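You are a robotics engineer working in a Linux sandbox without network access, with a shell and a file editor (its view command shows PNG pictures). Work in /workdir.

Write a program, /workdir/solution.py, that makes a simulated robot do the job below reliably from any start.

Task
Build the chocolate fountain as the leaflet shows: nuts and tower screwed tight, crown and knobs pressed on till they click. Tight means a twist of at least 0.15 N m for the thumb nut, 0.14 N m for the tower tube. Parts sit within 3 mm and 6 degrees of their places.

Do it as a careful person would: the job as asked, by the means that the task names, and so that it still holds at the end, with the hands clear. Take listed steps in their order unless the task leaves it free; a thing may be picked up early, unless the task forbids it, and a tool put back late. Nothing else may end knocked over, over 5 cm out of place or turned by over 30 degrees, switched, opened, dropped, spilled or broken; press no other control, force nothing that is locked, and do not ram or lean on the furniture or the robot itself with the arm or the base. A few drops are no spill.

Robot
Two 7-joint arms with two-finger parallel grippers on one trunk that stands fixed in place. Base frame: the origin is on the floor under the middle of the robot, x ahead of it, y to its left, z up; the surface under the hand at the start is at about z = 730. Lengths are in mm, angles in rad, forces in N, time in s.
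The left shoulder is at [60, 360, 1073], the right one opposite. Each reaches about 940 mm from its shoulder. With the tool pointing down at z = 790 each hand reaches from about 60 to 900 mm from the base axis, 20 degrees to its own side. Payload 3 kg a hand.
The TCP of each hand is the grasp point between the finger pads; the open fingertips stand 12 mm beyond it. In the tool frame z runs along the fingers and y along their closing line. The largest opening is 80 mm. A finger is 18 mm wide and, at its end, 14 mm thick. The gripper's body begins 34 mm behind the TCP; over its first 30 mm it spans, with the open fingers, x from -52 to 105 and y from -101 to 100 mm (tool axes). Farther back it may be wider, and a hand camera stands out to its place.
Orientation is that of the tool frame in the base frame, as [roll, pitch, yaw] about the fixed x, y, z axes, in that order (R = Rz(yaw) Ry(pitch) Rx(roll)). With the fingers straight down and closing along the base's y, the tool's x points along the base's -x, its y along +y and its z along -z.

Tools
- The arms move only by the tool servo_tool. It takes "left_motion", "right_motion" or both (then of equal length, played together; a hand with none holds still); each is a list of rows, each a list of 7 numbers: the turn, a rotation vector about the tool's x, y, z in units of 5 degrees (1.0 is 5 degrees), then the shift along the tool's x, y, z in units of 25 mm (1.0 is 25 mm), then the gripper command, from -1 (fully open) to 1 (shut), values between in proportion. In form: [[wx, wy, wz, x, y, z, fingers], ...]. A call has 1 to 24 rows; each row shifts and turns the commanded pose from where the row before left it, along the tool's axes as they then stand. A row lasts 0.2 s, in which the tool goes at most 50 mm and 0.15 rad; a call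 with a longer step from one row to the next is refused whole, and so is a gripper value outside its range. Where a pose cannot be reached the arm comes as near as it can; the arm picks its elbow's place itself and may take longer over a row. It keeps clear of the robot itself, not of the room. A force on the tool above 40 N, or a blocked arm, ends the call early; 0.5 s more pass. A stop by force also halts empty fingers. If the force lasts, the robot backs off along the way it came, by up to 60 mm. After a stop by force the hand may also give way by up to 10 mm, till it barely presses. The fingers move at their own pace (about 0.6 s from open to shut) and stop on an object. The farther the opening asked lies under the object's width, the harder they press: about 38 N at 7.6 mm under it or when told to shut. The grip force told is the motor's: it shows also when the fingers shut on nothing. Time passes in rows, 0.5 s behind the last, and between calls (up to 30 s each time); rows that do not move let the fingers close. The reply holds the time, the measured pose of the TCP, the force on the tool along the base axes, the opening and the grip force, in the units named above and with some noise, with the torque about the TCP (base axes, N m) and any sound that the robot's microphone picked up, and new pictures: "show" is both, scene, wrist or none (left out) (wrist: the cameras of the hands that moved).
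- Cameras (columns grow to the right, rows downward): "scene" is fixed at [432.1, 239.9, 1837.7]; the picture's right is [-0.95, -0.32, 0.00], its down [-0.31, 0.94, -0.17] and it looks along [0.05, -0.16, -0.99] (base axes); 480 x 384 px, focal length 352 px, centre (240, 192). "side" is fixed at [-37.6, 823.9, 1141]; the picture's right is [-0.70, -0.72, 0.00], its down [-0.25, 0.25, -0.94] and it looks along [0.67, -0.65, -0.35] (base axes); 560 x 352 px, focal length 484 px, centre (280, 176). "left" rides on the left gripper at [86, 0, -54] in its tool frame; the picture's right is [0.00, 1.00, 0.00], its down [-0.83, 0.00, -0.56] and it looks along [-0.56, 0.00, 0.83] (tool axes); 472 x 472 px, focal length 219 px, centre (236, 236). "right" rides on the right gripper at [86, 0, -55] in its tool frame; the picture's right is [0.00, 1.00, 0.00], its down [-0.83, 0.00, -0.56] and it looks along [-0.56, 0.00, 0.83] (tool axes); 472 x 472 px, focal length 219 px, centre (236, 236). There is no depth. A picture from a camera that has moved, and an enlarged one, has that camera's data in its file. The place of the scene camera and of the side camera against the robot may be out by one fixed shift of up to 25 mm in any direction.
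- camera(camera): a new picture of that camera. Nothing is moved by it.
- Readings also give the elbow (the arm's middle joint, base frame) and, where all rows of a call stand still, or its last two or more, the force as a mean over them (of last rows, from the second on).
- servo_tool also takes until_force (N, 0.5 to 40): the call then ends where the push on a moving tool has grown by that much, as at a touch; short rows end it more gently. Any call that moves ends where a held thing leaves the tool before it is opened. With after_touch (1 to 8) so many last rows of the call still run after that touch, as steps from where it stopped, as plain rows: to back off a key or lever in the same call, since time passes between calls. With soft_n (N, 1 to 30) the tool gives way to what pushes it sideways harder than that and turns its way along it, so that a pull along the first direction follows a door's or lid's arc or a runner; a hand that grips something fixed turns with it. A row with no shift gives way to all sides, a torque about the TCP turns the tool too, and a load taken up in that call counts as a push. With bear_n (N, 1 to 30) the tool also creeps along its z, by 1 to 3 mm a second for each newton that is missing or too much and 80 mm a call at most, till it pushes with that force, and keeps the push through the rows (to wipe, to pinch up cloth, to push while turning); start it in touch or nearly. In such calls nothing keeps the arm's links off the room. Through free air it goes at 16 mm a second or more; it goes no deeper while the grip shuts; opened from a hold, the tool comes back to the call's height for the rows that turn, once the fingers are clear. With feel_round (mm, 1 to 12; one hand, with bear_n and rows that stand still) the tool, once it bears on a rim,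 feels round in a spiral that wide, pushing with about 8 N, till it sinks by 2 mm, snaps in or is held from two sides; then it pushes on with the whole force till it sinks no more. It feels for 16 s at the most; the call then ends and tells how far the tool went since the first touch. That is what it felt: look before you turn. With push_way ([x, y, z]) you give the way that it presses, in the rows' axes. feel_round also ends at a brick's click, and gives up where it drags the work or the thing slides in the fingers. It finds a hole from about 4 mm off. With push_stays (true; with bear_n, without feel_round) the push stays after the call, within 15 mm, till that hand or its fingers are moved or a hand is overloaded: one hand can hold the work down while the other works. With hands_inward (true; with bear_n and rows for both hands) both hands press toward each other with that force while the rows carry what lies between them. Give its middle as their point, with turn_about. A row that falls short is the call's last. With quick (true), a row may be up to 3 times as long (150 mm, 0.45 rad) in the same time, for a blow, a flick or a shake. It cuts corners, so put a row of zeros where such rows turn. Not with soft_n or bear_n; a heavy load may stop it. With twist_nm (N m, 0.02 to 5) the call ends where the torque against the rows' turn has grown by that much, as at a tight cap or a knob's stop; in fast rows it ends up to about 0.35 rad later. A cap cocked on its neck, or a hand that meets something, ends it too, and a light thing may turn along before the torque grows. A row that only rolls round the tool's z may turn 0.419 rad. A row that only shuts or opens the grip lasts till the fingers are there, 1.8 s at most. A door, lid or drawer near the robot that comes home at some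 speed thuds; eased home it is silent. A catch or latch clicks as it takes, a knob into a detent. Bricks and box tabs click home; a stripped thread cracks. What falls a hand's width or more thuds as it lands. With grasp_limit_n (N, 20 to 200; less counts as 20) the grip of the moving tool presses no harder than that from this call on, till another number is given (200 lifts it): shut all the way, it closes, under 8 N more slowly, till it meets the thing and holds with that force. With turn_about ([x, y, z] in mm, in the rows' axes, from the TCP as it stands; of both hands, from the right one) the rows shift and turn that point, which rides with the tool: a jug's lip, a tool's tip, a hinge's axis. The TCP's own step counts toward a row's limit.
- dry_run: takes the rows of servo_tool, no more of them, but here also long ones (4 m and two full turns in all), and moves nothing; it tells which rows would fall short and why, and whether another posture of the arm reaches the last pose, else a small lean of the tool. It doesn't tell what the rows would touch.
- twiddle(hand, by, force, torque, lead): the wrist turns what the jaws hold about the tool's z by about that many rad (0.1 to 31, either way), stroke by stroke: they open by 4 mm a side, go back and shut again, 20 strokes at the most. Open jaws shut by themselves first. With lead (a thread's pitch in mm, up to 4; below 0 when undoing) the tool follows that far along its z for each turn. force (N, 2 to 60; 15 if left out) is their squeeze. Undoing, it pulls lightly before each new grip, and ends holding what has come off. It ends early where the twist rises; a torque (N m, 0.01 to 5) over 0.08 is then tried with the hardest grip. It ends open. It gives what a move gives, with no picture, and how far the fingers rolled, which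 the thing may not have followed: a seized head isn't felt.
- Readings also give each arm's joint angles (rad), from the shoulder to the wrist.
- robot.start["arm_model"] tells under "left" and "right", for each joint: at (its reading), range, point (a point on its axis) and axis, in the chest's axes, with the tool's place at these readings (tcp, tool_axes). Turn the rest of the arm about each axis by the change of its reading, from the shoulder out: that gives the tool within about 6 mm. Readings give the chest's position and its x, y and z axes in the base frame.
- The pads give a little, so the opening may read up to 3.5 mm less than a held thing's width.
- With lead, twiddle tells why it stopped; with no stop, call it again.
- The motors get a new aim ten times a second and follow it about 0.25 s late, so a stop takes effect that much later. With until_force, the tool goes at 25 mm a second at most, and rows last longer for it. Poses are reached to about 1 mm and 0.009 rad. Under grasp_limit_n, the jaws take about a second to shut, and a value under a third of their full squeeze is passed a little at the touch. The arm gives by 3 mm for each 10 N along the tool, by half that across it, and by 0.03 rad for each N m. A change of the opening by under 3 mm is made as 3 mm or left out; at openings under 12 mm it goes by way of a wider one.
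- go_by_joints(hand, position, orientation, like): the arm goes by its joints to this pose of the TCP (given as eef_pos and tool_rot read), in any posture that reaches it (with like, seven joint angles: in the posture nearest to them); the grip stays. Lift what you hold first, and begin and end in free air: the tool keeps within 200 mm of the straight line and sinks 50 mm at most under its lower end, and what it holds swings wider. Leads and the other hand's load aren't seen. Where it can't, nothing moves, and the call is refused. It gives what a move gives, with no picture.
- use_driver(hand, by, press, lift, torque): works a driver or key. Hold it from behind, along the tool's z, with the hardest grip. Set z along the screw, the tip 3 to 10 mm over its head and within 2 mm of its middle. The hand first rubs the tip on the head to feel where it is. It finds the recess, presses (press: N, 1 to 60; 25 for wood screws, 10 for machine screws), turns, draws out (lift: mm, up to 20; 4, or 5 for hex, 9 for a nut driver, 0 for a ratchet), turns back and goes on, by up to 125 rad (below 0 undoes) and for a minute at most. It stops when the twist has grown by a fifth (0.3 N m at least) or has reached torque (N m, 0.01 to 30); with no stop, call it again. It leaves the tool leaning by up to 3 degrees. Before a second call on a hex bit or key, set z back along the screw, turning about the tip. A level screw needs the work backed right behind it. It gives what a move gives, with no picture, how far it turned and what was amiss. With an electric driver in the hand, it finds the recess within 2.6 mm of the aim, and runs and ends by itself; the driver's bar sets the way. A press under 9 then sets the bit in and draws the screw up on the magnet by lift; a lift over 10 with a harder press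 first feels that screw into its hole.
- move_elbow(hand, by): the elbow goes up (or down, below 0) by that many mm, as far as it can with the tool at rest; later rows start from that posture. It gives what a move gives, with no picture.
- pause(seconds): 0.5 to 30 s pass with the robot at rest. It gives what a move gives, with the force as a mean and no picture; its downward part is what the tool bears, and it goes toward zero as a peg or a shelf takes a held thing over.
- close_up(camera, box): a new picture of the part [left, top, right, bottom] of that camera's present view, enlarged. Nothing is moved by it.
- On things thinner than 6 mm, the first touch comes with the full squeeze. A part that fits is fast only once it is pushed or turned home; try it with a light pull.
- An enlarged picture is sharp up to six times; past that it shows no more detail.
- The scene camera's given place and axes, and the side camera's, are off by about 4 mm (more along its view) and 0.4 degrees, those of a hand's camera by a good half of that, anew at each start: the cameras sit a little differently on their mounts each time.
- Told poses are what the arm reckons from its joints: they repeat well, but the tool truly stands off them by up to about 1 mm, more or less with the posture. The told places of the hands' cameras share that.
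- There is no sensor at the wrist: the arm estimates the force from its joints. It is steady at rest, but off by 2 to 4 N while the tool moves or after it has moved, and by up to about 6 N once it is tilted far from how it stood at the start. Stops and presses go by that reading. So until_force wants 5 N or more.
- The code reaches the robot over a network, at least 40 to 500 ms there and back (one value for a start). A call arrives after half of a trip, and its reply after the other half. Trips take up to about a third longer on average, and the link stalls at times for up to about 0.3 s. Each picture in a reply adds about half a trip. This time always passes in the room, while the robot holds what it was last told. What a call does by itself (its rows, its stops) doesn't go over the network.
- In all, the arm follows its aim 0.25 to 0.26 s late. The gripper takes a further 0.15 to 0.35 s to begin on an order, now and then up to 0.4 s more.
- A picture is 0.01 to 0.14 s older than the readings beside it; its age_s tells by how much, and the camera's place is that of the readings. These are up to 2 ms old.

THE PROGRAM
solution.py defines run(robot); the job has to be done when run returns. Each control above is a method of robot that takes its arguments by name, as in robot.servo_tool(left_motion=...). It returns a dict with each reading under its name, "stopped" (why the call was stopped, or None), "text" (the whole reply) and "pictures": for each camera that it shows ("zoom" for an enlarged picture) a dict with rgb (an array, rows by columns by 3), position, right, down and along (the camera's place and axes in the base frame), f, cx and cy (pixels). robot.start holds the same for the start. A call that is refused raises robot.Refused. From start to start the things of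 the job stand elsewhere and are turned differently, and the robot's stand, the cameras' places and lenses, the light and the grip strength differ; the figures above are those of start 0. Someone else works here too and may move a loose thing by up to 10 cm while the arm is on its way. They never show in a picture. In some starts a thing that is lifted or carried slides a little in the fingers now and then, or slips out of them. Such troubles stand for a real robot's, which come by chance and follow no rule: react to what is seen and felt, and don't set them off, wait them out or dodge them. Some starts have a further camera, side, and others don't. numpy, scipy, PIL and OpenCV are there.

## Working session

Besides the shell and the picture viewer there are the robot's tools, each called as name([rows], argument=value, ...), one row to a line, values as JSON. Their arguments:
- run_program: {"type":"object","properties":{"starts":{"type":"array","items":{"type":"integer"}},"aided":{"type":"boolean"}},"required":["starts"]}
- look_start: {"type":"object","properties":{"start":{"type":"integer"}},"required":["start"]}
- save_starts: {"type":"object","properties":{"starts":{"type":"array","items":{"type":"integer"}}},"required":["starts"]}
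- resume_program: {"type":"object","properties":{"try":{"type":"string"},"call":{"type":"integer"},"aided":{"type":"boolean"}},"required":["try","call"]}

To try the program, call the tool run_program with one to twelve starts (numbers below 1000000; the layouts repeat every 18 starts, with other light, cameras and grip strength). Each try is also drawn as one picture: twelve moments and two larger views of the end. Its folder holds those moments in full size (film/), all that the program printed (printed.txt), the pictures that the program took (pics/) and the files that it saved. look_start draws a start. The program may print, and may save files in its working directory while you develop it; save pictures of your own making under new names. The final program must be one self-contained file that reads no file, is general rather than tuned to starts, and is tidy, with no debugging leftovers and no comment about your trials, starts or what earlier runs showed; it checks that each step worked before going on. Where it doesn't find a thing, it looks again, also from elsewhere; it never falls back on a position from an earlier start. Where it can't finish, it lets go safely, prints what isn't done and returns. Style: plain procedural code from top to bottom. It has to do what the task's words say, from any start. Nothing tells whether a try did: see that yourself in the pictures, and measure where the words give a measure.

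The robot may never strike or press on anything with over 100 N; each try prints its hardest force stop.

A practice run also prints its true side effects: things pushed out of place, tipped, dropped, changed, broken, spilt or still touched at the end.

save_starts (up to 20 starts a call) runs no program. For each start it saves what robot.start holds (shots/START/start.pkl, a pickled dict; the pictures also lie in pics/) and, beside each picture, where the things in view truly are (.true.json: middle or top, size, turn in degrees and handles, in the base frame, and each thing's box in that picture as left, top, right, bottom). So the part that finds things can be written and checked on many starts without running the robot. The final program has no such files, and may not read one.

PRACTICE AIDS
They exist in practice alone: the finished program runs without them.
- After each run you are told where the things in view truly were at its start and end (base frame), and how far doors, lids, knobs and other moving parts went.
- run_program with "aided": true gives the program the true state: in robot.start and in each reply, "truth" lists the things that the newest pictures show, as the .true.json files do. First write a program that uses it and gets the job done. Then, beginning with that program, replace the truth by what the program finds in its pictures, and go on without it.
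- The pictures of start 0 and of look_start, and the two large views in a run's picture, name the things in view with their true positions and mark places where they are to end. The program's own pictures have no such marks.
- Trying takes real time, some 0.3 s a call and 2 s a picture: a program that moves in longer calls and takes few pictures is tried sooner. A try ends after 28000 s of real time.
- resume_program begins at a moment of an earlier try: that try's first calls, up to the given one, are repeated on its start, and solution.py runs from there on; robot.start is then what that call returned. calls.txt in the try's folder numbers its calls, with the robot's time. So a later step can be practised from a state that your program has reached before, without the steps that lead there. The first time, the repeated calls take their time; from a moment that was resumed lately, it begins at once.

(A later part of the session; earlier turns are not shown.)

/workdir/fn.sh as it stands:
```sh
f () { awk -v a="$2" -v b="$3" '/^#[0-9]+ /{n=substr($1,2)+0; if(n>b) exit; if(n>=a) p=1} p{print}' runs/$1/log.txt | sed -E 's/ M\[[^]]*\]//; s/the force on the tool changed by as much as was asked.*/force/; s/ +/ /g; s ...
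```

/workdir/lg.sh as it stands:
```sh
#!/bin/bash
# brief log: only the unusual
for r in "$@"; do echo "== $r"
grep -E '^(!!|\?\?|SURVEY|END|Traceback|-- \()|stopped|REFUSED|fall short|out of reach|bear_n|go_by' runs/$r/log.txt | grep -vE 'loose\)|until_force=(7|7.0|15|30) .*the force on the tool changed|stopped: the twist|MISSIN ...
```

run_program(starts=[300,301,302,303,304,305,306,307,308,309])

```text
start 300: the program ran to its end; ended at 1486 s after 484 calls; force stops 0; side effects: none; picture: runs/042_start300/film.png
truly, at the start (base frame, mm): fountain base middle [512.0, 25.0, 767.0], turned -84.0 degrees; fountain basin middle [414.0, 268.0, 746.0], turned -177.0 degrees; shaft seal middle [673.0, 127.0, 734.0], turned -41.0 degrees; tower foot middle [584.0, 242.0, 741.0], turned -126.0 degrees; auger middle [630.0, -204.0, 814.0], turned -84.0 degrees; large tier middle [586.0, 419.0, 743.0], turned -90.0 degrees; spacer sleeve middle [374.0, 420.0, 737.0], turned -143.0 degrees; medium tier middle [538.0, -337.0, 742.0], turned -1.0 degrees; spacer sleeve middle [474.0, 431.0, 737.0], turned 31.0 degrees; small tier middle [341.0, -327.0, 741.0], turned -9.0 degrees; thumb nut middle [421.0, -254.0, 745.0], turned 132.0 degrees; thumb nut middle [333.0, -24.0, 745.0], turned -91.0 degrees; thumb nut middle [730.0, -219.0, 745.0], turned -35.0 degrees; tower tube middle [681.0, -94.0, 750.0], turned -10.0 degrees; crown middle [406.0, -131.0, 745.0], turned -70.0 degrees; heat knob middle [352.0, 22.0, 739.0], turned -82.0 degrees
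truly, at the end (base frame, mm): fountain base middle [511.0, 25.0, 767.0], turned -85.0 degrees; fountain basin middle [541.0, 29.0, 796.0], turned 155.0 degrees; shaft seal middle [542.0, 28.0, 787.0], turned -36.0 degrees; tower foot middle [553.0, 29.0, 794.0], turned -84.0 degrees; auger middle [542.0, 29.0, 863.0], turned -80.0 degrees; large tier middle [542.0, 28.0, 835.0], turned -113.0 degrees; spacer sleeve middle [542.0, 28.0, 855.0], turned -151.0 degrees; medium tier middle [541.0, 28.0, 864.0], turned 21.0 degrees; spacer sleeve middle [541.0, 28.0, 883.0], turned 7.0 degrees; small tier middle [541.0, 27.0, 893.0], turned -18.0 degrees; thumb nut middle [516.0, 64.0, 802.0], turned 135.0 degrees; thumb nut middle [585.0, 32.0, 802.0], turned -42.0 degrees; thumb nut middle [523.0, -12.0, 802.0], turned -39.0 degrees; tower tube middle [541.0, 28.0, 854.0], turned 45.0 degrees; crown middle [541.0, 28.0, 922.0], turned -63.0 degrees; heat knob middle [425.0, 49.0, 763.0], turned -134.0 degrees
the fingers met something on their way to the tube
the left hand did not get where it was sent
The fountain is built.

start 301: the program ran to its end; ended at 1415 s after 437 calls; force stops 0; side effects: none; picture: runs/042_start301/film.png
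truly, at the start (base frame, mm): fountain base middle [628.0, 94.0, 767.0], turned -89.0 degrees; fountain basin middle [481.0, 290.0, 746.0], turned -86.0 degrees; shaft seal middle [727.0, 363.0, 734.0], turned -36.0 degrees; tower foot middle [724.0, 276.0, 741.0], turned -91.0 degrees; auger middle [661.0, -129.0, 814.0], turned -100.0 degrees; large tier middle [633.0, 475.0, 743.0], turned -88.0 degrees; spacer sleeve middle [397.0, 441.0, 737.0], turned 117.0 degrees; medium tier middle [676.0, -278.0, 742.0], turned 26.0 degrees; spacer sleeve middle [503.0, 464.0, 737.0], turned 143.0 degrees; small tier middle [526.0, -258.0, 741.0], turned 13.0 degrees; thumb nut middle [515.0, -151.0, 745.0], turned 123.0 degrees; thumb nut middle [751.0, -142.0, 745.0], turned 122.0 degrees; thumb nut middle [407.0, -275.0, 745.0], turned -34.0 degrees; tower tube middle [604.0, -134.0, 750.0], turned -162.0 degrees; crown middle [435.0, -100.0, 745.0], turned 95.0 degrees; heat knob middle [499.0, -73.0, 739.0], turned -60.0 degrees
truly, at the end (base frame, mm): fountain base middle [627.0, 94.0, 767.0], turned -90.0 degrees; fountain basin middle [658.0, 95.0, 796.0], turned -90.0 degrees; shaft seal middle [658.0, 94.0, 787.0], turned -31.0 degrees; tower foot middle [670.0, 95.0, 794.0], turned -90.0 degrees; auger middle [660.0, 95.0, 863.0], turned -102.0 degrees; large tier middle [659.0, 94.0, 835.0], turned -103.0 degrees; spacer sleeve middle [659.0, 95.0, 855.0], turned 119.0 degrees; medium tier middle [659.0, 95.0, 864.0], turned 27.0 degrees; spacer sleeve middle [659.0, 95.0, 883.0], turned 129.0 degrees; small tier middle [658.0, 95.0, 893.0], turned 44.0 degrees; thumb nut middle [702.0, 94.0, 802.0], turned 136.0 degrees; thumb nut middle [636.0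, 56.0, 802.0], turned 102.0 degrees; thumb nut middle [636.0, 132.0, 802.0], turned 29.0 degrees; tower tube middle [659.0, 95.0, 854.0], turned 107.0 degrees; crown middle [659.0, 95.0, 922.0], turned 97.0 degrees; heat knob middle [544.0, 126.0, 763.0], turned -104.0 degrees
The fountain is built.

start 302: the program ran to its end; ended at 1420 s after 431 calls; force stops 0; side effects: none; picture: runs/042_start302/film.png
truly, at the start (base frame, mm): fountain base middle [606.0, 12.0, 767.0], turned -86.0 degrees; fountain basin middle [546.0, 209.0, 746.0], turned -90.0 degrees; shaft seal middle [814.0, -19.0, 734.0], turned 38.0 degrees; tower foot middle [718.0, 218.0, 741.0], turned 36.0 degrees; auger middle [691.0, -242.0, 814.0], turned -99.0 degrees; large tier middle [722.0, 380.0, 743.0], turned -93.0 degrees; spacer sleeve middle [422.0, 166.0, 737.0], turned 91.0 degrees; medium tier middle [753.0, -343.0, 742.0], turned -91.0 degrees; spacer sleeve middle [504.0, 372.0, 737.0], turned -35.0 degrees; small tier middle [622.0, -365.0, 741.0], turned -33.0 degrees; thumb nut middle [456.0, 89.0, 745.0], turned 74.0 degrees; thumb nut middle [615.0, -264.0, 745.0], turned 71.0 degrees; thumb nut middle [796.0, -187.0, 745.0], turned -69.0 degrees; tower tube middle [420.0, -181.0, 750.0], turned -141.0 degrees; crown middle [415.0, -74.0, 745.0], turned 42.0 degrees; heat knob middle [472.0, -277.0, 739.0], turned -121.0 degrees
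truly, at the end (base frame, mm): fountain base middle [605.0, 12.0, 767.0], turned -86.0 degrees; fountain basin middle [636.0, 12.0, 796.0], turned -85.0 degrees; shaft seal middle [636.0, 13.0, 787.0], turned 7.0 degrees; tower foot middle [630.0, 23.0, 794.0], turned 35.0 degrees; auger middle [637.0, 13.0, 863.0], turned -80.0 degrees; large tier middle [638.0, 13.0, 835.0], turned -122.0 degrees; spacer sleeve middle [637.0, 14.0, 855.0], turned 81.0 degrees; medium tier middle [637.0, 14.0, 864.0], turned -71.0 degrees; spacer sleeve middle [637.0, 13.0, 883.0], turned -60.0 degrees; small tier middle [637.0, 14.0, 893.0], turned -13.0 degrees; thumb nut middle [680.0, 17.0, 802.0], turned 67.0 degrees; thumb nut middle [612.0, 50.0, 802.0], turned 130.0 degrees; thumb nut middle [617.0, -26.0, 802.0], turned -139.0 degrees; tower tube middle [637.0, 14.0, 854.0], turned 119.0 degrees; crown middle [637.0, 14.0, 922.0], turned 47.0 degrees; heat knob middle [520.0, 37.0, 763.0], turned -176.0 degrees
the tube is not where it was seen
The fountain is built.

start 303: the program ran to its end; ended at 1453 s after 460 calls; force stops 0; side effects: none; picture: runs/042_start303/film.png
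truly, at the start (base frame, mm): fountain base middle [566.0, -35.0, 767.0], turned -88.0 degrees; fountain basin middle [510.0, 160.0, 746.0], turned -92.0 degrees; shaft seal middle [378.0, 215.0, 734.0], turned -140.0 degrees; tower foot middle [695.0, 147.0, 741.0], turned -6.0 degrees; auger middle [615.0, -267.0, 814.0], turned -74.0 degrees; large tier middle [828.0, 309.0, 743.0], turned -119.0 degrees; spacer sleeve middle [657.0, 332.0, 737.0], turned -159.0 degrees; medium tier middle [596.0, -421.0, 742.0], turned -90.0 degrees; spacer sleeve middle [480.0, 347.0, 737.0], turned -33.0 degrees; small tier middle [464.0, -393.0, 741.0], turned 18.0 degrees; thumb nut middle [487.0, -180.0, 745.0], turned 102.0 degrees; thumb nut middle [399.0, -76.0, 745.0], turned -120.0 degrees; thumb nut middle [692.0, -376.0, 745.0], turned -73.0 degrees; tower tube middle [545.0, -234.0, 750.0], turned 175.0 degrees; crown middle [724.0, -288.0, 745.0], turned -176.0 degrees; heat knob middle [381.0, -223.0, 739.0], turned 19.0 degrees
truly, at the end (base frame, mm): fountain base middle [566.0, -34.0, 767.0], turned -91.0 degrees; fountain basin middle [597.0, -36.0, 796.0], turned -90.0 degrees; shaft seal middle [597.0, -35.0, 787.0], turned -141.0 degrees; tower foot middle [608.0, -35.0, 794.0], turned -90.0 degrees; auger middle [598.0, -35.0, 863.0], turned -69.0 degrees; large tier middle [597.0, -34.0, 835.0], turned -133.0 degrees; spacer sleeve middle [596.0, -35.0, 883.0], turned 176.0 degrees; medium tier middle [597.0, -35.0, 864.0], turned -70.0 degrees; spacer sleeve middle [596.0, -35.0, 855.0], turned -42.0 degrees; small tier middle [597.0, -34.0, 893.0], turned 33.0 degrees; thumb nut middle [575.0, 4.0, 802.0], turned 161.0 degrees; thumb nut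 middle [641.0, -35.0, 802.0], turned -123.0 degrees; thumb nut middle [574.0, -72.0, 802.0], turned -123.0 degrees; tower tube middle [597.0, -35.0, 854.0], turned -90.0 degrees; crown middle [597.0, -35.0, 922.0], turned -174.0 degrees; heat knob middle [483.0, -1.0, 763.0], turned -24.0 degrees
the auger could not be lifted
the left hand did not get where it was sent
The fountain is built.

start 304: the program ran to its end; ended at 1495 s after 464 calls; force stops 0; side effects: none; picture: runs/042_start304/film.png
truly, at the start (base frame, mm): fountain base middle [682.0, -5.0, 767.0], turned -84.0 degrees; fountain basin middle [596.0, 209.0, 746.0], turned -90.0 degrees; shaft seal middle [848.0, -115.0, 734.0], turned 25.0 degrees; tower foot middle [764.0, 155.0, 741.0], turned 87.0 degrees; auger middle [713.0, -234.0, 813.0], turned -114.0 degrees; large tier middle [810.0, 303.0, 743.0], turned -94.0 degrees; spacer sleeve middle [514.0, 384.0, 737.0], turned 106.0 degrees; medium tier middle [943.0, -349.0, 742.0], turned -3.0 degrees; spacer sleeve middle [683.0, 370.0, 737.0], turned 71.0 degrees; small tier middle [694.0, -339.0, 741.0], turned -178.0 degrees; thumb nut middle [479.0, 89.0, 745.0], turned 22.0 degrees; thumb nut middle [560.0, -231.0, 745.0], turned -102.0 degrees; thumb nut middle [508.0, -237.0, 745.0], turned 179.0 degrees; tower tube middle [659.0, -181.0, 754.0], turned -132.0 degrees; crown middle [516.0, -361.0, 745.0], turned 80.0 degrees; heat knob middle [547.0, -134.0, 739.0], turned 37.0 degrees
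truly, at the end (base frame, mm): fountain base middle [681.0, -5.0, 767.0], turned -86.0 degrees; fountain basin middle [712.0, -1.0, 796.0], turned -86.0 degrees; shaft seal middle [712.0, -2.0, 787.0], turned -14.0 degrees; tower foot middle [707.0, -12.0, 794.0], turned 154.0 degrees; auger middle [713.0, -3.0, 863.0], turned -98.0 degrees; large tier middle [712.0, -2.0, 835.0], turned -104.0 degrees; spacer sleeve middle [713.0, -3.0, 855.0], turned 96.0 degrees; medium tier middle [712.0, -2.0, 864.0], turned -72.0 degrees; spacer sleeve middle [713.0, -3.0, 883.0], turned 47.0 degrees; small tier middle [712.0, -3.0, 893.0], turned -172.0 degrees; thumb nut middle [756.0, 1.0, 802.0], turned 40.0 degrees; thumb nut middle [693.0, -42.0, 802.0], turned -168.0 degrees; thumb nut middle [687.0, 34.0, 802.0], turned -110.0 degrees; tower tube middle [712.0, -2.0, 854.0], turned -82.0 degrees; crown middle [712.0, -2.0, 922.0], turned 85.0 degrees; heat knob middle [596.0, 21.0, 763.0], turned -17.0 degrees
no hand can get at the medium tier
the medium tier was not found
The fountain is built.

start 305: the program ran to its end; ended at 1611 s after 487 calls; force stops 1, the hardest at 40 N; side effects: none; picture: runs/042_start305/film.png
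truly, at the start (base frame, mm): fountain base middle [689.0, 94.0, 767.0], turned -106.0 degrees; fountain basin middle [546.0, 309.0, 746.0], turned -90.0 degrees; shaft seal middle [526.0, 129.0, 734.0], turned 27.0 degrees; tower foot middle [755.0, 300.0, 741.0], turned 146.0 degrees; auger middle [729.0, -147.0, 814.0], turned -89.0 degrees; large tier middle [768.0, 452.0, 743.0], turned -84.0 degrees; spacer sleeve middle [453.0, 474.0, 737.0], turned -168.0 degrees; medium tier middle [589.0, -273.0, 742.0], turned -175.0 degrees; spacer sleeve middle [589.0, 481.0, 737.0], turned -105.0 degrees; small tier middle [462.0, -247.0, 741.0], turned 146.0 degrees; thumb nut middle [475.0, 58.0, 745.0], turned 73.0 degrees; thumb nut middle [641.0, -67.0, 745.0], turned -38.0 degrees; thumb nut middle [461.0, -37.0, 745.0], turned -74.0 degrees; tower tube middle [568.0, -22.0, 750.0], turned 8.0 degrees; crown middle [537.0, -81.0, 745.0], turned -22.0 degrees; heat knob middle [547.0, -153.0, 739.0], turned 9.0 degrees
truly, at the end (base frame, mm): fountain base middle [688.0, 94.0, 767.0], turned -107.0 degrees; fountain basin middle [717.0, 83.0, 796.0], turned -107.0 degrees; shaft seal middle [717.0, 84.0, 787.0], turned 24.0 degrees; tower foot middle [710.0, 76.0, 794.0], turned 132.0 degrees; auger middle [717.0, 83.0, 863.0], turned -1.0 degrees; large tier middle [718.0, 84.0, 835.0], turned -100.0 degrees; spacer sleeve middle [718.0, 84.0, 855.0], turned -170.0 degrees; medium tier middle [718.0, 84.0, 864.0], turned -11.0 degrees; spacer sleeve middle [718.0, 84.0, 883.0], turned -122.0 degrees; small tier middle [718.0, 83.0, 893.0], turned 118.0 degrees; thumb nut middle [708.0, 127.0, 802.0], turned 10.0 degrees; thumb nut middle [685.0, 54.0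, 802.0], turned -64.0 degrees; thumb nut middle [759.0, 71.0, 802.0], turned -107.0 degrees; tower tube middle [718.0, 84.0, 854.0], turned 58.0 degrees; crown middle [718.0, 84.0, 922.0], turned -23.0 degrees; heat knob middle [618.0, 149.0, 763.0], turned -41.0 degrees
the foot is not properly between the fingers
the right hand did not get where it was sent
the red knob was not found
The fountain is built.

start 306: the program ran to its end; ended at 1620 s after 510 calls; force stops 0; side effects: none; picture: runs/042_start306/film.png
truly, at the start (base frame, mm): fountain base middle [640.0, 150.0, 767.0], turned -93.0 degrees; fountain basin middle [546.0, 359.0, 746.0], turned -90.0 degrees; shaft seal middle [808.0, 211.0, 734.0], turned -132.0 degrees; tower foot middle [747.0, 307.0, 741.0], turned -159.0 degrees; auger middle [700.0, -89.0, 814.0], turned -97.0 degrees; large tier middle [717.0, 490.0, 743.0], turned -103.0 degrees; spacer sleeve middle [448.0, 507.0, 737.0], turned 115.0 degrees; medium tier middle [730.0, -229.0, 742.0], turned 170.0 degrees; spacer sleeve middle [581.0, 493.0, 737.0], turned 118.0 degrees; small tier middle [483.0, -222.0, 741.0], turned 45.0 degrees; thumb nut middle [491.0, 191.0, 745.0], turned 139.0 degrees; thumb nut middle [482.0, 239.0, 745.0], turned 177.0 degrees; thumb nut middle [485.0, -95.0, 745.0], turned 112.0 degrees; tower tube middle [563.0, -50.0, 750.0], turned 117.0 degrees; crown middle [447.0, -18.0, 745.0], turned -8.0 degrees; heat knob middle [490.0, 58.0, 739.0], turned 150.0 degrees
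truly, at the end (base frame, mm): fountain base middle [638.0, 151.0, 767.0], turned -95.0 degrees; fountain basin middle [669.0, 149.0, 796.0], turned -96.0 degrees; shaft seal middle [668.0, 148.0, 787.0], turned -107.0 degrees; tower foot middle [679.0, 148.0, 794.0], turned -95.0 degrees; auger middle [668.0, 148.0, 863.0], turned -94.0 degrees; large tier middle [668.0, 149.0, 835.0], turned -106.0 degrees; spacer sleeve middle [667.0, 149.0, 855.0], turned 112.0 degrees; medium tier middle [668.0, 149.0, 864.0], turned 168.0 degrees; spacer sleeve middle [668.0, 148.0, 883.0], turned 116.0 degrees; small tier middle [668.0, 148.0, 893.0], turned 24.0 degrees; thumb nut middle [650.0, 188.0, 802.0], turned 69.0 degrees; thumb nut middle [643.0, 112.0, 802.0], turned 103.0 degrees; thumb nut middle [712.0, 144.0, 802.0], turned 42.0 degrees; tower tube middle [668.0, 149.0, 854.0], turned -116.0 degrees; crown middle [668.0, 149.0, 922.0], turned -16.0 degrees; heat knob middle [558.0, 190.0, 763.0], turned -123.0 degrees
the small tier could not be lifted
the crown has slipped out of the fingers
the left hand did not get where it was sent
the crown is not where it was seen
The fountain is built.

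start 307: the program ran to its end; ended at 1509 s after 439 calls; force stops 1, the hardest at 40 N; side effects: none; picture: runs/042_start307/film.png
truly, at the start (base frame, mm): fountain base middle [689.0, -69.0, 767.0], turned -82.0 degrees; fountain basin middle [549.0, 199.0, 746.0], turned -87.0 degrees; shaft seal middle [515.0, -78.0, 734.0], turned 11.0 degrees; tower foot middle [821.0, 90.0, 741.0], turned 0.0 degrees; auger middle [836.0, -294.0, 814.0], turned -69.0 degrees; large tier middle [842.0, 248.0, 743.0], turned 13.0 degrees; spacer sleeve middle [509.0, 341.0, 737.0], turned -60.0 degrees; medium tier middle [853.0, -415.0, 742.0], turned -153.0 degrees; spacer sleeve middle [670.0, 336.0, 737.0], turned -91.0 degrees; small tier middle [589.0, -257.0, 741.0], turned -112.0 degrees; thumb nut middle [548.0, -378.0, 745.0], turned -27.0 degrees; thumb nut middle [733.0, -206.0, 745.0], turned -22.0 degrees; thumb nut middle [719.0, -481.0, 745.0], turned 96.0 degrees; tower tube middle [654.0, -465.0, 750.0], turned -164.0 degrees; crown middle [725.0, -343.0, 745.0], turned 175.0 degrees; heat knob middle [842.0, -115.0, 739.0], turned -162.0 degrees
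truly, at the end (base frame, mm): fountain base middle [687.0, -68.0, 767.0], turned -84.0 degrees; fountain basin middle [717.0, -63.0, 796.0], turned -85.0 degrees; shaft seal middle [717.0, -64.0, 787.0], turned 5.0 degrees; tower foot middle [711.0, -55.0, 794.0], turned 35.0 degrees; auger middle [717.0, -65.0, 863.0], turned -61.0 degrees; large tier middle [717.0, -65.0, 835.0], turned -9.0 degrees; spacer sleeve middle [716.0, -64.0, 855.0], turned -69.0 degrees; medium tier middle [717.0, -64.0, 864.0], turned -142.0 degrees; spacer sleeve middle [717.0, -64.0, 883.0], turned -113.0 degrees; small tier middle [717.0, -65.0, 893.0], turned -103.0 degrees; thumb nut middle [692.0, -29.0, 802.0], turned 32.0 degrees; thumb nut middle [761.0, -61.0, 802.0], turned -129.0 degrees; thumb nut middle [699.0, -105.0, 802.0], turned 68.0 degrees; tower tube middle [717.0, -65.0, 854.0], turned -104.0 degrees; crown middle [717.0, -65.0, 922.0], turned -176.0 degrees; heat knob middle [601.0, -44.0, 763.0], turned -168.0 degrees
The fountain is built.

start 308: the program ran to its end; ended at 2723 s after 338 calls; force stops 0; side effects: none; picture: runs/042_start308/film.png
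truly, at the start (base frame, mm): fountain base middle [615.0, 40.0, 767.0], turned -100.0 degrees; fountain basin middle [496.0, 259.0, 746.0], turned -90.0 degrees; shaft seal middle [440.0, -63.0, 734.0], turned -67.0 degrees; tower foot middle [688.0, 240.0, 741.0], turned 68.0 degrees; auger middle [640.0, -191.0, 814.0], turned -77.0 degrees; large tier middle [746.0, 422.0, 743.0], turned 102.0 degrees; spacer sleeve middle [461.0, 399.0, 737.0], turned 167.0 degrees; medium tier middle [530.0, -321.0, 742.0], turned -35.0 degrees; spacer sleeve middle [388.0, 442.0, 737.0], turned -84.0 degrees; small tier middle [511.0, -147.0, 741.0], turned -69.0 degrees; thumb nut middle [452.0, 2.0, 745.0], turned 120.0 degrees; thumb nut middle [457.0, 61.0, 745.0], turned -161.0 degrees; thumb nut middle [389.0, -192.0, 745.0], turned 171.0 degrees; tower tube middle [847.0, -170.0, 750.0], turned -1.0 degrees; crown middle [777.0, -257.0, 745.0], turned 114.0 degrees; heat knob middle [407.0, -317.0, 739.0], turned 49.0 degrees
truly, at the end (base frame, mm): fountain base middle [614.0, 39.0, 767.0], turned -100.0 degrees; fountain basin middle [645.0, 36.0, 796.0], turned -100.0 degrees; shaft seal middle [645.0, 35.0, 787.0], turned -68.0 degrees; tower foot middle [641.0, 45.0, 794.0], turned 20.0 degrees; auger middle [640.0, -191.0, 814.0], turned -77.0 degrees; large tier middle [746.0, 422.0, 743.0], turned 102.0 degrees; spacer sleeve middle [461.0, 399.0, 737.0], turned 167.0 degrees; medium tier middle [530.0, -321.0, 742.0], turned -35.0 degrees; spacer sleeve middle [388.0, 442.0, 737.0], turned -84.0 degrees; small tier middle [511.0, -147.0, 741.0], turned -69.0 degrees; thumb nut middle [688.0, 27.0, 802.0], turned 33.0 degrees; thumb nut middle [629.0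, 75.0, 802.0], turned 104.0 degrees; thumb nut middle [616.0, 0.0, 802.0], turned 128.0 degrees; tower tube middle [645.0, 33.0, 854.0], turned 172.0 degrees; crown middle [777.0, -257.0, 745.0], turned 114.0 degrees; heat knob middle [407.0, -317.0, 739.0], turned 49.0 degrees
the tube is not where it was seen
the tube did not get tight
the tube did not get tight
the tube did not get tight
the tube did not get tight
the tube did not get tight
EXC aise
                         ~~~~^^^
  File "solution.py", line 1849, in note
    if X['n']>=7: raise RuntimeError('dev stop')
                  ^^^^^^^^^^^^^^^^^^^^^^^^^^^^^^
RuntimeError: dev stop

start 309: the program ran to its end; ended at 1462 s after 463 calls; force stops 0; side effects: none; picture: runs/042_start309/film.png
truly, at the start (base frame, mm): fountain base middle [535.0, -1.0, 767.0], turned -90.0 degrees; fountain basin middle [446.0, 194.0, 746.0], turned 83.0 degrees; shaft seal middle [697.0, 19.0, 734.0], turned -86.0 degrees; tower foot middle [642.0, 169.0, 741.0], turned 154.0 degrees; auger middle [630.0, -225.0, 814.0], turned -114.0 degrees; large tier middle [707.0, 336.0, 743.0], turned 148.0 degrees; spacer sleeve middle [367.0, 400.0, 737.0], turned -144.0 degrees; medium tier middle [621.0, -337.0, 742.0], turned 4.0 degrees; spacer sleeve middle [561.0, 381.0, 737.0], turned 148.0 degrees; small tier middle [478.0, -379.0, 741.0], turned 69.0 degrees; thumb nut middle [369.0, -322.0, 745.0], turned -170.0 degrees; thumb nut middle [515.0, -180.0, 745.0], turned -111.0 degrees; thumb nut middle [356.0, -75.0, 745.0], turned -32.0 degrees; tower tube middle [377.0, -2.0, 750.0], turned 180.0 degrees; crown middle [489.0, -270.0, 745.0], turned 98.0 degrees; heat knob middle [414.0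, -202.0, 739.0], turned 65.0 degrees
truly, at the end (base frame, mm): fountain base middle [534.0, 0.0, 767.0], turned -91.0 degrees; fountain basin middle [565.0, -2.0, 796.0], turned 150.0 degrees; shaft seal middle [565.0, -1.0, 787.0], turned -131.0 degrees; tower foot middle [560.0, -11.0, 794.0], turned 149.0 degrees; auger middle [565.0, -2.0, 863.0], turned -94.0 degrees; large tier middle [565.0, -2.0, 835.0], turned 118.0 degrees; spacer sleeve middle [566.0, -2.0, 855.0], turned -144.0 degrees; medium tier middle [566.0, -1.0, 864.0], turned 35.0 degrees; spacer sleeve middle [566.0, -2.0, 883.0], turned 118.0 degrees; small tier middle [566.0, -2.0, 893.0], turned 100.0 degrees; thumb nut middle [543.0, -38.0, 802.0], turned 120.0 degrees; thumb nut middle [544.0, 38.0, 802.0], turned -164.0 degrees; thumb nut middle [609.0, -1.0, 802.0], turned -134.0 degrees; tower tube middle [566.0, -2.0, 854.0], turned -81.0 degrees; crown middle [566.0, -2.0, 922.0], turned 98.0 degrees; heat knob middle [452.0, 33.0, 763.0], turned 20.0 degrees
the thumb nut could not be lifted
The fountain is built.
```

```bash
cd /workdir; cat tw.py; python3 tw.py 042_start30{0,1,2,3,4,5,6,7,8,9} | cut -c1-260
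```

```text
import sys,re
for run in sys.argv[1:]:
    out=[];last=None
    for l in open(f'runs/{run}/log.txt'):
        if l.startswith(('-- thumb','-- tube','-- (again')) and 'found' not in l: out.append('\n   '+l[3:9].strip()+':')
        m=re.search(r'^#(\d+) .* t\d+ \[\s*([-\d.]+)\s+([-\d.]+)\s+([-\d.]+)',l)
        if not m: continue
        p=[float(x) for x in m.groups()[1:]]
        if 'twidd' in l:
            r=float(re.search(r'rolled: ([\d.]+)',l).group(1)); n=re.search(r'strokes: (\d+)',l).group(1); d=((p[0]-last[0])**2+(p[1]-last[1])**2)**.5
            st=l.split('stopped:')[1].strip() if 'stopped:' in l else ''
            out.append(f'{r:.1f}/{n}@{last[2]-800:.0f}{p[2]-last[2]:+.1f}'+('*' if 'twist at' in st else f'[#{m.group(1)} {st[:50]}]' if st else '')+(f'(xy{d:.0f})' if d>2 else ''))
        last=p
    print(run,' '.join(out))
042_start300 
   thumb: 8.0/4@26-1.9 8.0/4@24-1.1 8.0/4@23-0.3 8.0/4@21-1.0 8.0/5@21-0.5 0.0/2@21+0.4* 0.4/2@21+0.1* 
   thumb: 8.0/4@25-1.0 8.0/4@24-0.2 8.0/4@23-1.0 8.0/5@22-1.0 6.2/5@21-0.4* 0.4/2@20+0.0* 
   thumb: 8.0/4@24-0.8 8.0/4@24-0.5 8.0/4@23-1.1 8.0/4@22-1.2 5.9/6@20-0.8* 0.0/2@20-0.2* 
   tube t: 
   tube t: 8.0/4@113-3.6 8.0/4@110-3.4 2.9/4@105-0.7* 0.2/2@105+0.2*
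042_start301 
   thumb: 8.0/4@26-2.0 8.0/4@24-2.1 8.0/4@23-0.7 8.0/4@22-2.3 6.0/4@21-1.2* 0.0/2@20-0.2* 
   thumb: 8.0/4@25-1.7 8.0/5@24-1.4 8.0/4@23-0.9 8.0/4@22-1.6 6.2/5@21-0.5* 0.0/2@21+0.1* 
   thumb: 8.0/4@25-1.4 8.0/4@24-0.3 8.0/4@24-0.8 8.0/4@23-1.2 6.0/5@22-1.3* 0.0/2@20+0.1* 
   tube t: 8.0/4@113-4.3 8.0/4@109-4.5 2.7/4@106-1.3* 0.0/2@104+0.1*
042_start302 
   thumb: 8.0/4@25-0.6 8.0/4@24+0.3 8.0/4@23+0.3 8.0/4@22-0.7 6.2/4@21+0.3* 1.1/4@20-0.3* 
   thumb: 8.0/4@25-1.1 8.0/4@25+0.2 8.0/4@23-0.5 8.0/5@23-1.0 6.4/5@21-0.5* 0.0/2@20-0.2* 
   thumb: 8.0/4@25-0.8 8.0/4@24-0.4 8.0/4@23-0.5 8.0/4@22-0.9 6.6/5@21-0.3* 2.7/5@20-0.1* 
   tube t: 
   tube t: 8.0/4@113-5.1 8.0/5@110-2.4 2.3/3@105-0.9* 0.0/2@104+0.3*
042_start303 
   thumb: 8.0/4@25-1.1 8.0/4@24-1.9 8.0/4@24-0.8 8.0/4@23-1.2 6.4/5@22-1.3* 1.1/3@20+0.3* 
   thumb: 8.0/4@25-0.9 8.0/4@24-0.3 8.0/4@24-0.4 8.0/4@22-0.6 6.4/5@21-1.7* 0.0/2@19-0.1* 
   thumb: 8.0/4@25-0.9 8.0/4@24+0.2 8.0/4@23-0.6 8.0/4@22+0.0 6.3/6@20-0.6* 0.0/2@20-0.3* 
   tube t: 8.0/4@113-4.4 8.0/4@109-3.7 3.1/4@106-1.0* 0.2/2@105+0.2* 
   (again: 
   (again:
042_start304 
   thumb: 8.0/4@25-1.5 8.0/4@24-0.8 8.0/4@23-1.5 8.0/4@22-1.3 6.0/4@21-0.4* 0.0/2@21+0.1* 
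   thumb: 8.0/4@25-0.7 8.0/4@24-1.1 8.0/4@23-1.0 8.0/5@22-0.2 6.2/5@21-0.4* 2.7/5@20+1.0* 
   thumb: 8.0/4@25-1.2 8.0/4@24-1.6 8.0/4@24-0.5 8.0/4@22-0.8 6.3/5@21-1.1* 2.5/4@20+0.1* 
   tube t: 8.0/4@113-4.6 8.0/4@110-3.2 3.0/4@106-1.5* 0.0/2@104+0.1*
042_start305 
   thumb: 8.0/4@25-0.8 8.0/4@24-0.5 8.0/4@23-1.6 8.0/4@21-0.5 6.4/5@21+0.0* 0.0/2@21+0.0* 
   thumb: 8.0/4@26-1.8 8.0/4@24-0.8 8.0/4@23-0.9 8.0/4@22-1.0 6.1/6@21-1.6* 3.2/4@20+0.5* 
   thumb: 8.0/4@25-0.7 8.0/4@25-0.5 8.0/4@23-1.1 8.0/4@22-0.6 6.1/5@21-1.0* 0.2/2@20-0.1* 
   tube t: 8.0/4@113-3.2 8.0/4@110-3.0 2.7/4@105-0.7* 0.0/2@104+0.3* 
   (again:
042_start306 
   thumb: 8.0/4@25+0.1 8.0/4@25-1.5 8.0/4@23+0.0 8.0/4@22-0.4 5.8/4@21-0.5* 2.7/4@20+0.3* 
   thumb: 8.0/4@25-0.7 8.0/4@24-0.4 8.0/4@24-0.4 8.0/4@22-0.6 6.3/5@21-0.8* 0.4/2@20+0.1* 
   thumb: 8.0/4@25-0.7 8.0/4@24-1.2 8.0/4@23-0.1 8.0/4@23-0.4 6.4/5@21-0.1* 2.1/4@21+0.0* 
   tube t: 8.0/4@113-3.5 8.0/4@110-3.5 2.8/4@106-0.8* 0.0/2@106+0.2* 
   (again: 
   (again: 
   (again:
042_start307 
   thumb: 8.0/5@25-1.4 8.0/4@24-1.2 8.0/4@22-1.1 8.0/4@22-1.6 6.0/5@20-0.7* 0.0/2@20+0.0* 
   thumb: 8.0/4@25-0.7 8.0/4@24-1.4 8.0/4@23-1.0 8.0/4@22-1.4 5.8/4@21-0.2* 0.0/2@20-0.1* 
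   thumb: 8.0/4@25-1.2 8.0/4@24-0.9 8.0/4@23-1.6 8.0/4@22-0.9 6.4/5@21-1.7* 2.5/4@19-0.6* 
   tube t: 8.0/4@113-4.1 8.0/4@109-4.0 3.0/4@105-0.8* 0.2/2@104+0.2*
042_start308 
   thumb: 8.0/4@25-0.9 8.0/4@24-1.4 8.0/4@22-1.2 8.0/4@22-1.7 6.4/4@20-1.5* 0.0/2@20-0.1* 
   thumb: 8.0/4@24-0.5 8.0/4@24-0.2 8.0/4@23-0.4 8.0/4@22-0.3 6.0/6@20+0.0* 4.3/5@20+0.5 
   thumb: 8.0/4@24-0.1 8.0/4@24-0.4 8.0/4@24-0.2 8.0/4@22-0.8 6.1/5@21+0.1* 0.0/2@20-0.3* 
   tube t: 
   tube t: 8.0/4@113+0.5 8.0/4@109+0.3 8.0/4@106-0.1 8.0/4@105-0.4 8.0/4@105+0.2 8.0/4@105+0.2 8.0/4@105+1.5 
   (again: 8.0/4@113-0.5 8.0/4@110+0.1 8.0/4@106+0.8(xy2) 8.0/4@105-0.7 8.0/4@104-0.3 8.0/4@105+0.9 8.0/4@105+0.5 
   (again: 8.0/3@105+0.0 8.0/4@105-0.2 8.0/5@104+1.2 8.0/4@106+0.4 8.0/4@105+0.5 8.0/4@105-0.2 8.0/4@105+1.1 
   (again: 8.0/3@110-0.3(xy2) 8.0/4@107-0.2(xy2) 8.0/5@105+1.3 8.0/4@105+1.0 8.0/4@105+0.4 8.0/4@105+0.0 8.0/4@105+0.7 
   (again: 8.0/4@114+1.1 8.0/4@111+0.5 8.0/4@106+1.0 8.0/4@105+0.4 8.0/4@105+0.1 8.0/4@104+1.1 8.0/4@106+0.5 
   (again: 8.0/3@110-0.1 8.0/4@107+0.4 8.0/5@105+0.7 8.0/4@104+1.4 8.0/4@106+0.5 8.0/4@105+0.3 8.0/4@105-0.4
042_start309 
   thumb: 8.0/4@25-0.5 8.0/4@24-0.7 8.0/4@23-0.2 8.0/4@23+0.2 6.1/4@20-0.5* 0.0/2@20-0.1* 
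   thumb: 
   (again: 
   thumb: 8.0/4@25-0.4 8.0/4@24-1.0 8.0/4@23-1.2 8.0/5@22+0.1 6.2/5@22+0.4* 0.0/2@20-0.1* 
   thumb: 8.0/4@25-1.4 8.0/4@24-1.3 8.0/4@23-0.6 8.0/4@22-0.5 6.6/5@22+0.5* 0.0/2@20+0.0* 
   tube t: 8.0/4@113-3.8 8.0/4@109-3.4 2.7/4@106-1.2* 0.0/2@105+0.2*
```

```bash
cd /workdir; ./lg.sh 042_start305 042_start307 042_start308 | cut -c1-220
```

```text
== 042_start305
?? HOLD moved basin [-6.09 0.19 -0.24] 0.6
#49 servo right=17 until_force=7.0 t113 [645.3 44.7 804. ] F[ 1.5 -0.1 2.2] o3.0 g39.6 j[0.4 0.8 0.2] stops so far: 1, the hardest at 40 N | stopped in row 17 (right hand): the force on the tool passe
#60 servo right=1 t127 [526. 129.5 742.7] F[ 0.8 -0.6 0.2] o23.0 g3.7 j[0.5 0.9 0.3] stops so far: 1, the hardest at 40 N | stopped in row 1 (right hand): the held thing left the tool; the commanded p
!! TROUBLE the foot is not properly between the fingers
#266 go_by position=[460.0, np.float64(440.0), 1120.0] orientation=[3.141592653589793, 0.0, 3.141592653589793] like=[-0.2, -0.5, 0.0, 2.4, 0.0, 1.2, -0.2] t1193 [ 459.8 439.6 1119.9] F[-1. 0. 1.] o79.
#365 servo right=13 t1373 [ 571.9 -134.2 869.3] F[2. 1.4 0.5] o0.0 g30.6 j[-0.1 0.4 0.5] stops so far: 1, the hardest at 40 N | stopped in row 5 (right hand): the held thing left the tool; the command
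!! TROUBLE the right hand did not get where it was sent
-- (again small tier [ 572.37 -134.22 843.92] )
-- (again found False [] )
SURVEY MISSING ['red knob']
!! TROUBLE the red knob was not found
END 16 1610.6
== 042_start307
-- (set down red knob )
?? HOLD moved basin [-3.43 -0.08 -1.36] 0.6
#73 servo right=1 t148 [514.6 -78.2 743.1] F[-1.1 -0.3 -2.1] o29.0 g0.1 j[0. 0.7 0.4] stops so far: 1, the hardest at 40 N | stopped in row 1 (right hand): the force on the tool passed its limit at 40
#213 go_by position=[460.0, np.float64(440.0), 1120.0] orientation=[3.141592653589793, 0.0, 3.141592653589793] like=[-0.2, -0.5, 0.0, 2.4, 0.0, 1.2, -0.2] t953 [ 460.7 440.6 1120. ] F[ 2.6 -0.2 -0.5] 
#232 go_by position=[460.0, np.float64(-440.0), 1120.0] orientation=[3.141592653589793, 0.0, 3.141592653589793] like=[-0.2, -0.5, 0.0, 2.4, 0.0, 1.2, -0.2] t1100 [ 459.8 -440.2 1120.3] F[-1. 0.2 -1. ]
?? HOLD moved auger [ 2.91 0.35 -2.88] 1.3
#253 servo right=3 bear_n=8 feel_round=3 push_way=[0.021998225376279774, -0.006591010487459443, 0.9997362835573433] t1164 [722.2 -63.9 931.7] F[-0.6 -1.3 5.3] o12.0 g37.2 j[0.3 0.7 0.1] the right tool
#403 servo left=3 bear_n=8 feel_round=3 push_way=[0.2773165656644359, -0.003451737268755431, 0.9607724017257728] t1441 [601.9 -42.3 775.3] F[ 0.6 -1. 0.8] o24.0 g36.4 j[ 0.8 0.8 -0.1] the left tool we
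#430 servo right=3 bear_n=8 feel_round=3 push_way=[-0.0029999955000020256, 0.003592629694411734, 0.9999890464594494] t1492 [ 606.9 -107.7 773.8] F[-0.6 -1. -0.9] o23.8 g36.6 j[ 0.6 0.7 -0.2] the right
END 16 1509.0
== 042_start308
?? HOLD moved basin [ 2.97 0.6 -0.26] 0.4
#57 servo right=1 t131 [440.5 -63.3 742.3] F[-1.7 -1.3 0.4] o22.9 g4.2 j[0.3 0.6 0.3] stopped in row 1 (right hand): the held thing left the tool; the commanded pose is now the measured one
!! TROUBLE the tube is not where it was seen
!! TROUBLE the tube did not get tight
-- (again tube [644.4 34.18 792. ] )
?? SEAT tube [ 0.22 -0.19 7.82] calls 4
!! TROUBLE the tube did not get tight
-- (again tube [644.4 34.18 792. ] )
?? SEAT tube [-0.37 0.51 -5.14] calls 2
!! TROUBLE the tube did not get tight
-- (again tube [644.4 34.18 792. ] )
?? SEAT tube [-0.46 -1.04 5.52] calls 2
!! TROUBLE the tube did not get tight
-- (again tube [644.4 34.18 792. ] )
?? SEAT tube [-0.97 -0.01 8.9 ] calls 4
!! TROUBLE the tube did not get tight
-- (again tube [644.4 34.18 792. ] )
?? SEAT tube [-1.27 -0.81 5.33] calls 2
!! TROUBLE the tube did not get tight
Traceback (most recent call last):
END 6 2722.4
```

```bash
cd /workdir; n=$(grep -n 'the tube is not where' runs/042_start308/log.txt | head -1 | cut -d: -f1); awk -v n=$n 'NR>n' runs/042_start308/log.txt | awk '/pick tube/{p=1} p{print; c++} c>48{exit}' | sed -E 's/ +/ /g; s/ j\[[^]]*\]//; s/the force on the tool changed by as much as was asked.*/force/' | cut -c1-250
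```

```text
 pick tube right [ 846.04 -173.59 755.39] lean 0.13 room 14.4
#205 servo right=10 t1014 [ 846.1 -174.1 793.8] F[-1.9 -0.4 1.5] M[-0.01 -0.12 0.13] o46.4 g0.0 
#206 servo right=7 until_force=9 t1016 [ 846. -173.9 755.6] F[-0.7 1.3 -0.1] M[-0.09 -0.09 -0.11] o46.4 g0.0 
#207 servo right=1 t1018 [ 846. -173.9 755.6] F[-0.8 1.3 -0.3] M[-0.1 -0.1 -0.11] o33.8 g40.6 
#208 servo right=3 t1020 [ 845.4 -174. 795. ] F[-0.9 -0.2 0.1] M[ 0.07 0.04 -0.13] o33.8 g40.3 
#209 servo right=18 t1024 [480.6 -52.8 856.5] F[ 0.4 -0.6 -1.4] M[0.21 0.11 0.28] o33.8 g41.1 
 loc [481.31 -88.96 810.57] moved [ 0.56 0.28 -0.76] tilt [-44.37 -0.73] dyaw 0.0 share 0.34
 loc [481.3 -88.94 810.54] moved [ 0.55 0.3 -0.79] tilt [-44.36 -0.66] dyaw -0.2 share 0.36
 loc [481.43 -82.53 811.6 ] moved [ 0.72 -10.99 10.03] tilt [-36.22 -1.3 ] dyaw 0.4 share 0.27
 loc [ 484.86 -105.21 841.52] moved [ 4.1 -2.69 14.96] tilt [-74.67 -5.96] dyaw 3.4 share 0.14
 loc [472.21 -59.46 796.7 ] moved [-8.45 -7.89 -1.78] tilt [-10.13 8.07] dyaw -4.7 share 0.19
 loc [487.26 -99.79 836.05] moved [ 6.5 9.98 -9.37] tilt [-76.04 -9.12] dyaw 5.6 share 0.18
#211 servo left=15 t1030 [480.2 18.8 922.1] F[-2.5 0.5 2.6] M[ 0.13 -0.36 0.18] o59.0 g0.0 
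 loc [480.72 -91.18 811.31] moved [-0.59 -2.22 0.74] tilt [-44.71 -0.51] dyaw -0.2 share 0.31
#213 servo left=4 t1033 [479.7 8.4 911.6] F[-0.7 1.6 3.3] M[ 0.05 -0.24 0.17] o59.0 g0.1 
#214 servo left=6 until_force=9 t1035 [480. -13.4 889.8] F[-1.7 1.2 3.4] M[ 0.16 -0.27 0.18] o59.0 g0.1 
#215 servo left=1 t1037 [480.4 -13.2 889.9] F[-0.3 0.9 3.2] M[ 0.2 -0.28 0.19] o34.4 g40.7 
#216 servo right=1 t1038 [480.3 -52.4 856.5] F[0.5 0.3 0.2] M[ 0.18 0.16 -0.05] o57.8 g0.0 
#217 servo right=3 t1040 [ 480.6 -102.2 906. ] F[ 0.7 -0.6 -1.3] M[0.25 0.09 0.25] o57.8 g0.0 
#218 servo right=16 t1044 [ 381. -519.4 1060.9] F[-1.6 -0.6 -1.4] M[ 0.08 -0.11 -0.16] o57.8 g0.1 
#219 servo left=9 t1047 [642.6 -33.6 951.2] F[-2. -0.8 0.5] M[ 0.02 -0.35 0.18] o34.4 g40.7 
 loc [644.4 34.18 730. ] moved [ 0.15 -0.5 -0. ] tilt [0. 0.] dyaw 0.0 share 0.88
 loc [644.4 34.18 730. ] moved [ 0.15 -0.5 -0. ] tilt [0. 0.] dyaw 0.0 share 0.88
 loc [641.69 -35.51 840.81] moved [-0.5 -1.42 0.33] tilt [-0.38 0.03] dyaw 0.0 share 0.35
 loc [641.78 -35.54 841.08] moved [-0.41 -1.45 0.59] tilt [-0.21 -0.16] dyaw -0.1 share 0.33
 loc [653.15 -91.88 857.23] moved [ 11.92 -19.87 9.86] tilt [-29.73 -6.14] dyaw 7.1 share 0.22
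 loc [634.24 0.01 851.47] moved [-8.95 -3.88 4.44] tilt [21.25 3.37] dyaw 4.4 share 0.2
 loc [644.99 -92.05 855.07] moved [ 4.55 13.22 -11.77] tilt [-29.67 -1.02] dyaw 2.0 share 0.18
 loc [628.93 36.95 868.78] moved [-15.2 -0.38 2.58] tilt [41.23 7.52] dyaw 9.3 share 0.28
#222 servo left=6 t1052 [645. 35.5 921.3] F[-0.4 0.7 0.8] M[-0.04 -0.17 -0.02] o34.4 g41.3 
 loc [644.15 34.9 810.96] moved [0.37 0.53 0.06] tilt [ 0.57 -0.08] dyaw -0.0 share 0.39
 loc [643.97 34.09 811.53] moved [ 0.18 -0.28 0.63] tilt [-0.37 0.15] dyaw -0.4 share 0.36
 loc [654.64 -19.76 832.32] moved [ 11.52 -16.35 14.33] tilt [-30.56 -5.61] dyaw 8.3 share 0.23
 loc [636.55 75.71 824.72] moved [-7.99 3.43 7.52] tilt [22.91 4.16] dyaw 4.2 share 0.28
 loc [644.21 -24.57 822.46] moved [ 1.58 11.91 -15.15] tilt [-29.46 -0.32] dyaw 1.0 share 0.17
 loc [633.23 96. 832.61] moved [-12.07 -9.74 -3.51] tilt [35.89 6.32] dyaw 8.0 share 0.28
#224 servo left=3 t1055 [645. 35.4 921.4] F[-0.4 0.6 0.9] M[-0.02 -0.18 -0.01] o34.4 g40.7 
#225 servo left=3 t1056 [645.4 36.1 921. ] F[-0.4 0.2 -0.2] M[-0.02 -0.18 -0.03] o34.4 g41.6 
#226 servo left=7 until_force=7.0 t1058 [645.8 35.7 907.4] F[-0.8 1.1 1.9] M[-0.13 -0.22 0.13] o34.4 g40.6 
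#227 servo left=1 t1060 [645.8 35.7 907.4] F[-0.8 1.4 2.8] M[-0.1 -0.23 0.13] o45.4 g0.1 
#228 servo left=3 t1061 [643.8 34.1 913.4] F[0.3 1.6 0.9] M[-0.12 -0.19 -0.02] o45.4 g0.0 
#229 servo left=3 t1063 [645.2 34.6 913.2] F[-0.7 0.8 1.1] M[-0.05 -0.29 -0.04] o45.4 g0.0 
#230 servo left=3 t1064 [643.9 34.2 913.2] F[0.1 1. 0.8] M[-0.06 -0.23 -0.04] o45.4 g0.1 
#231 twidd by=8.0 force=30 torque=0.33 lead=2.8 t1097 [644.8 35. 913.7] F[0.8 0.2 0.3] M[-0.01 -0.12 0.07] o53.5 g0.0 fingers rolled: 7.994 | strokes: 4
#232 servo left=3 t1098 [644.7 34.9 909.2] F[0.3 0.7 1. ] M[-0.04 -0.1 0.17] o53.5 g0.0 
#233 twidd by=8.0 force=30 torque=0.33 lead=2.8 t1140 [644.7 35. 909.5] F[-0.8 0.3 0.8] M[-0.09 -0.23 0.08] o53.5 g0.0 fingers rolled: 7.994 | strokes: 4
#234 servo left=3 t1141 [644.7 35. 906.1] F[-0.6 0.2 1.8] M[-0.09 -0.25 0.12] o53.5 g0.1 
#235 twidd by=8.0 force=30 torque=0.33 lead=2.8 t1173 [645.8 34.2 906. ] F[ 0.6 -1.1 1.8] M[ 0.17 -0.1 0.01] o53.5 g0.1 fingers rolled: 7.994 | strokes: 4
#236 servo left=3 t1175 [645.5 34.4 905.1] F[ 0.7 -0.9 2. ] M[ 0.15 -0.22 0.01] o53.5 g0.0 
```

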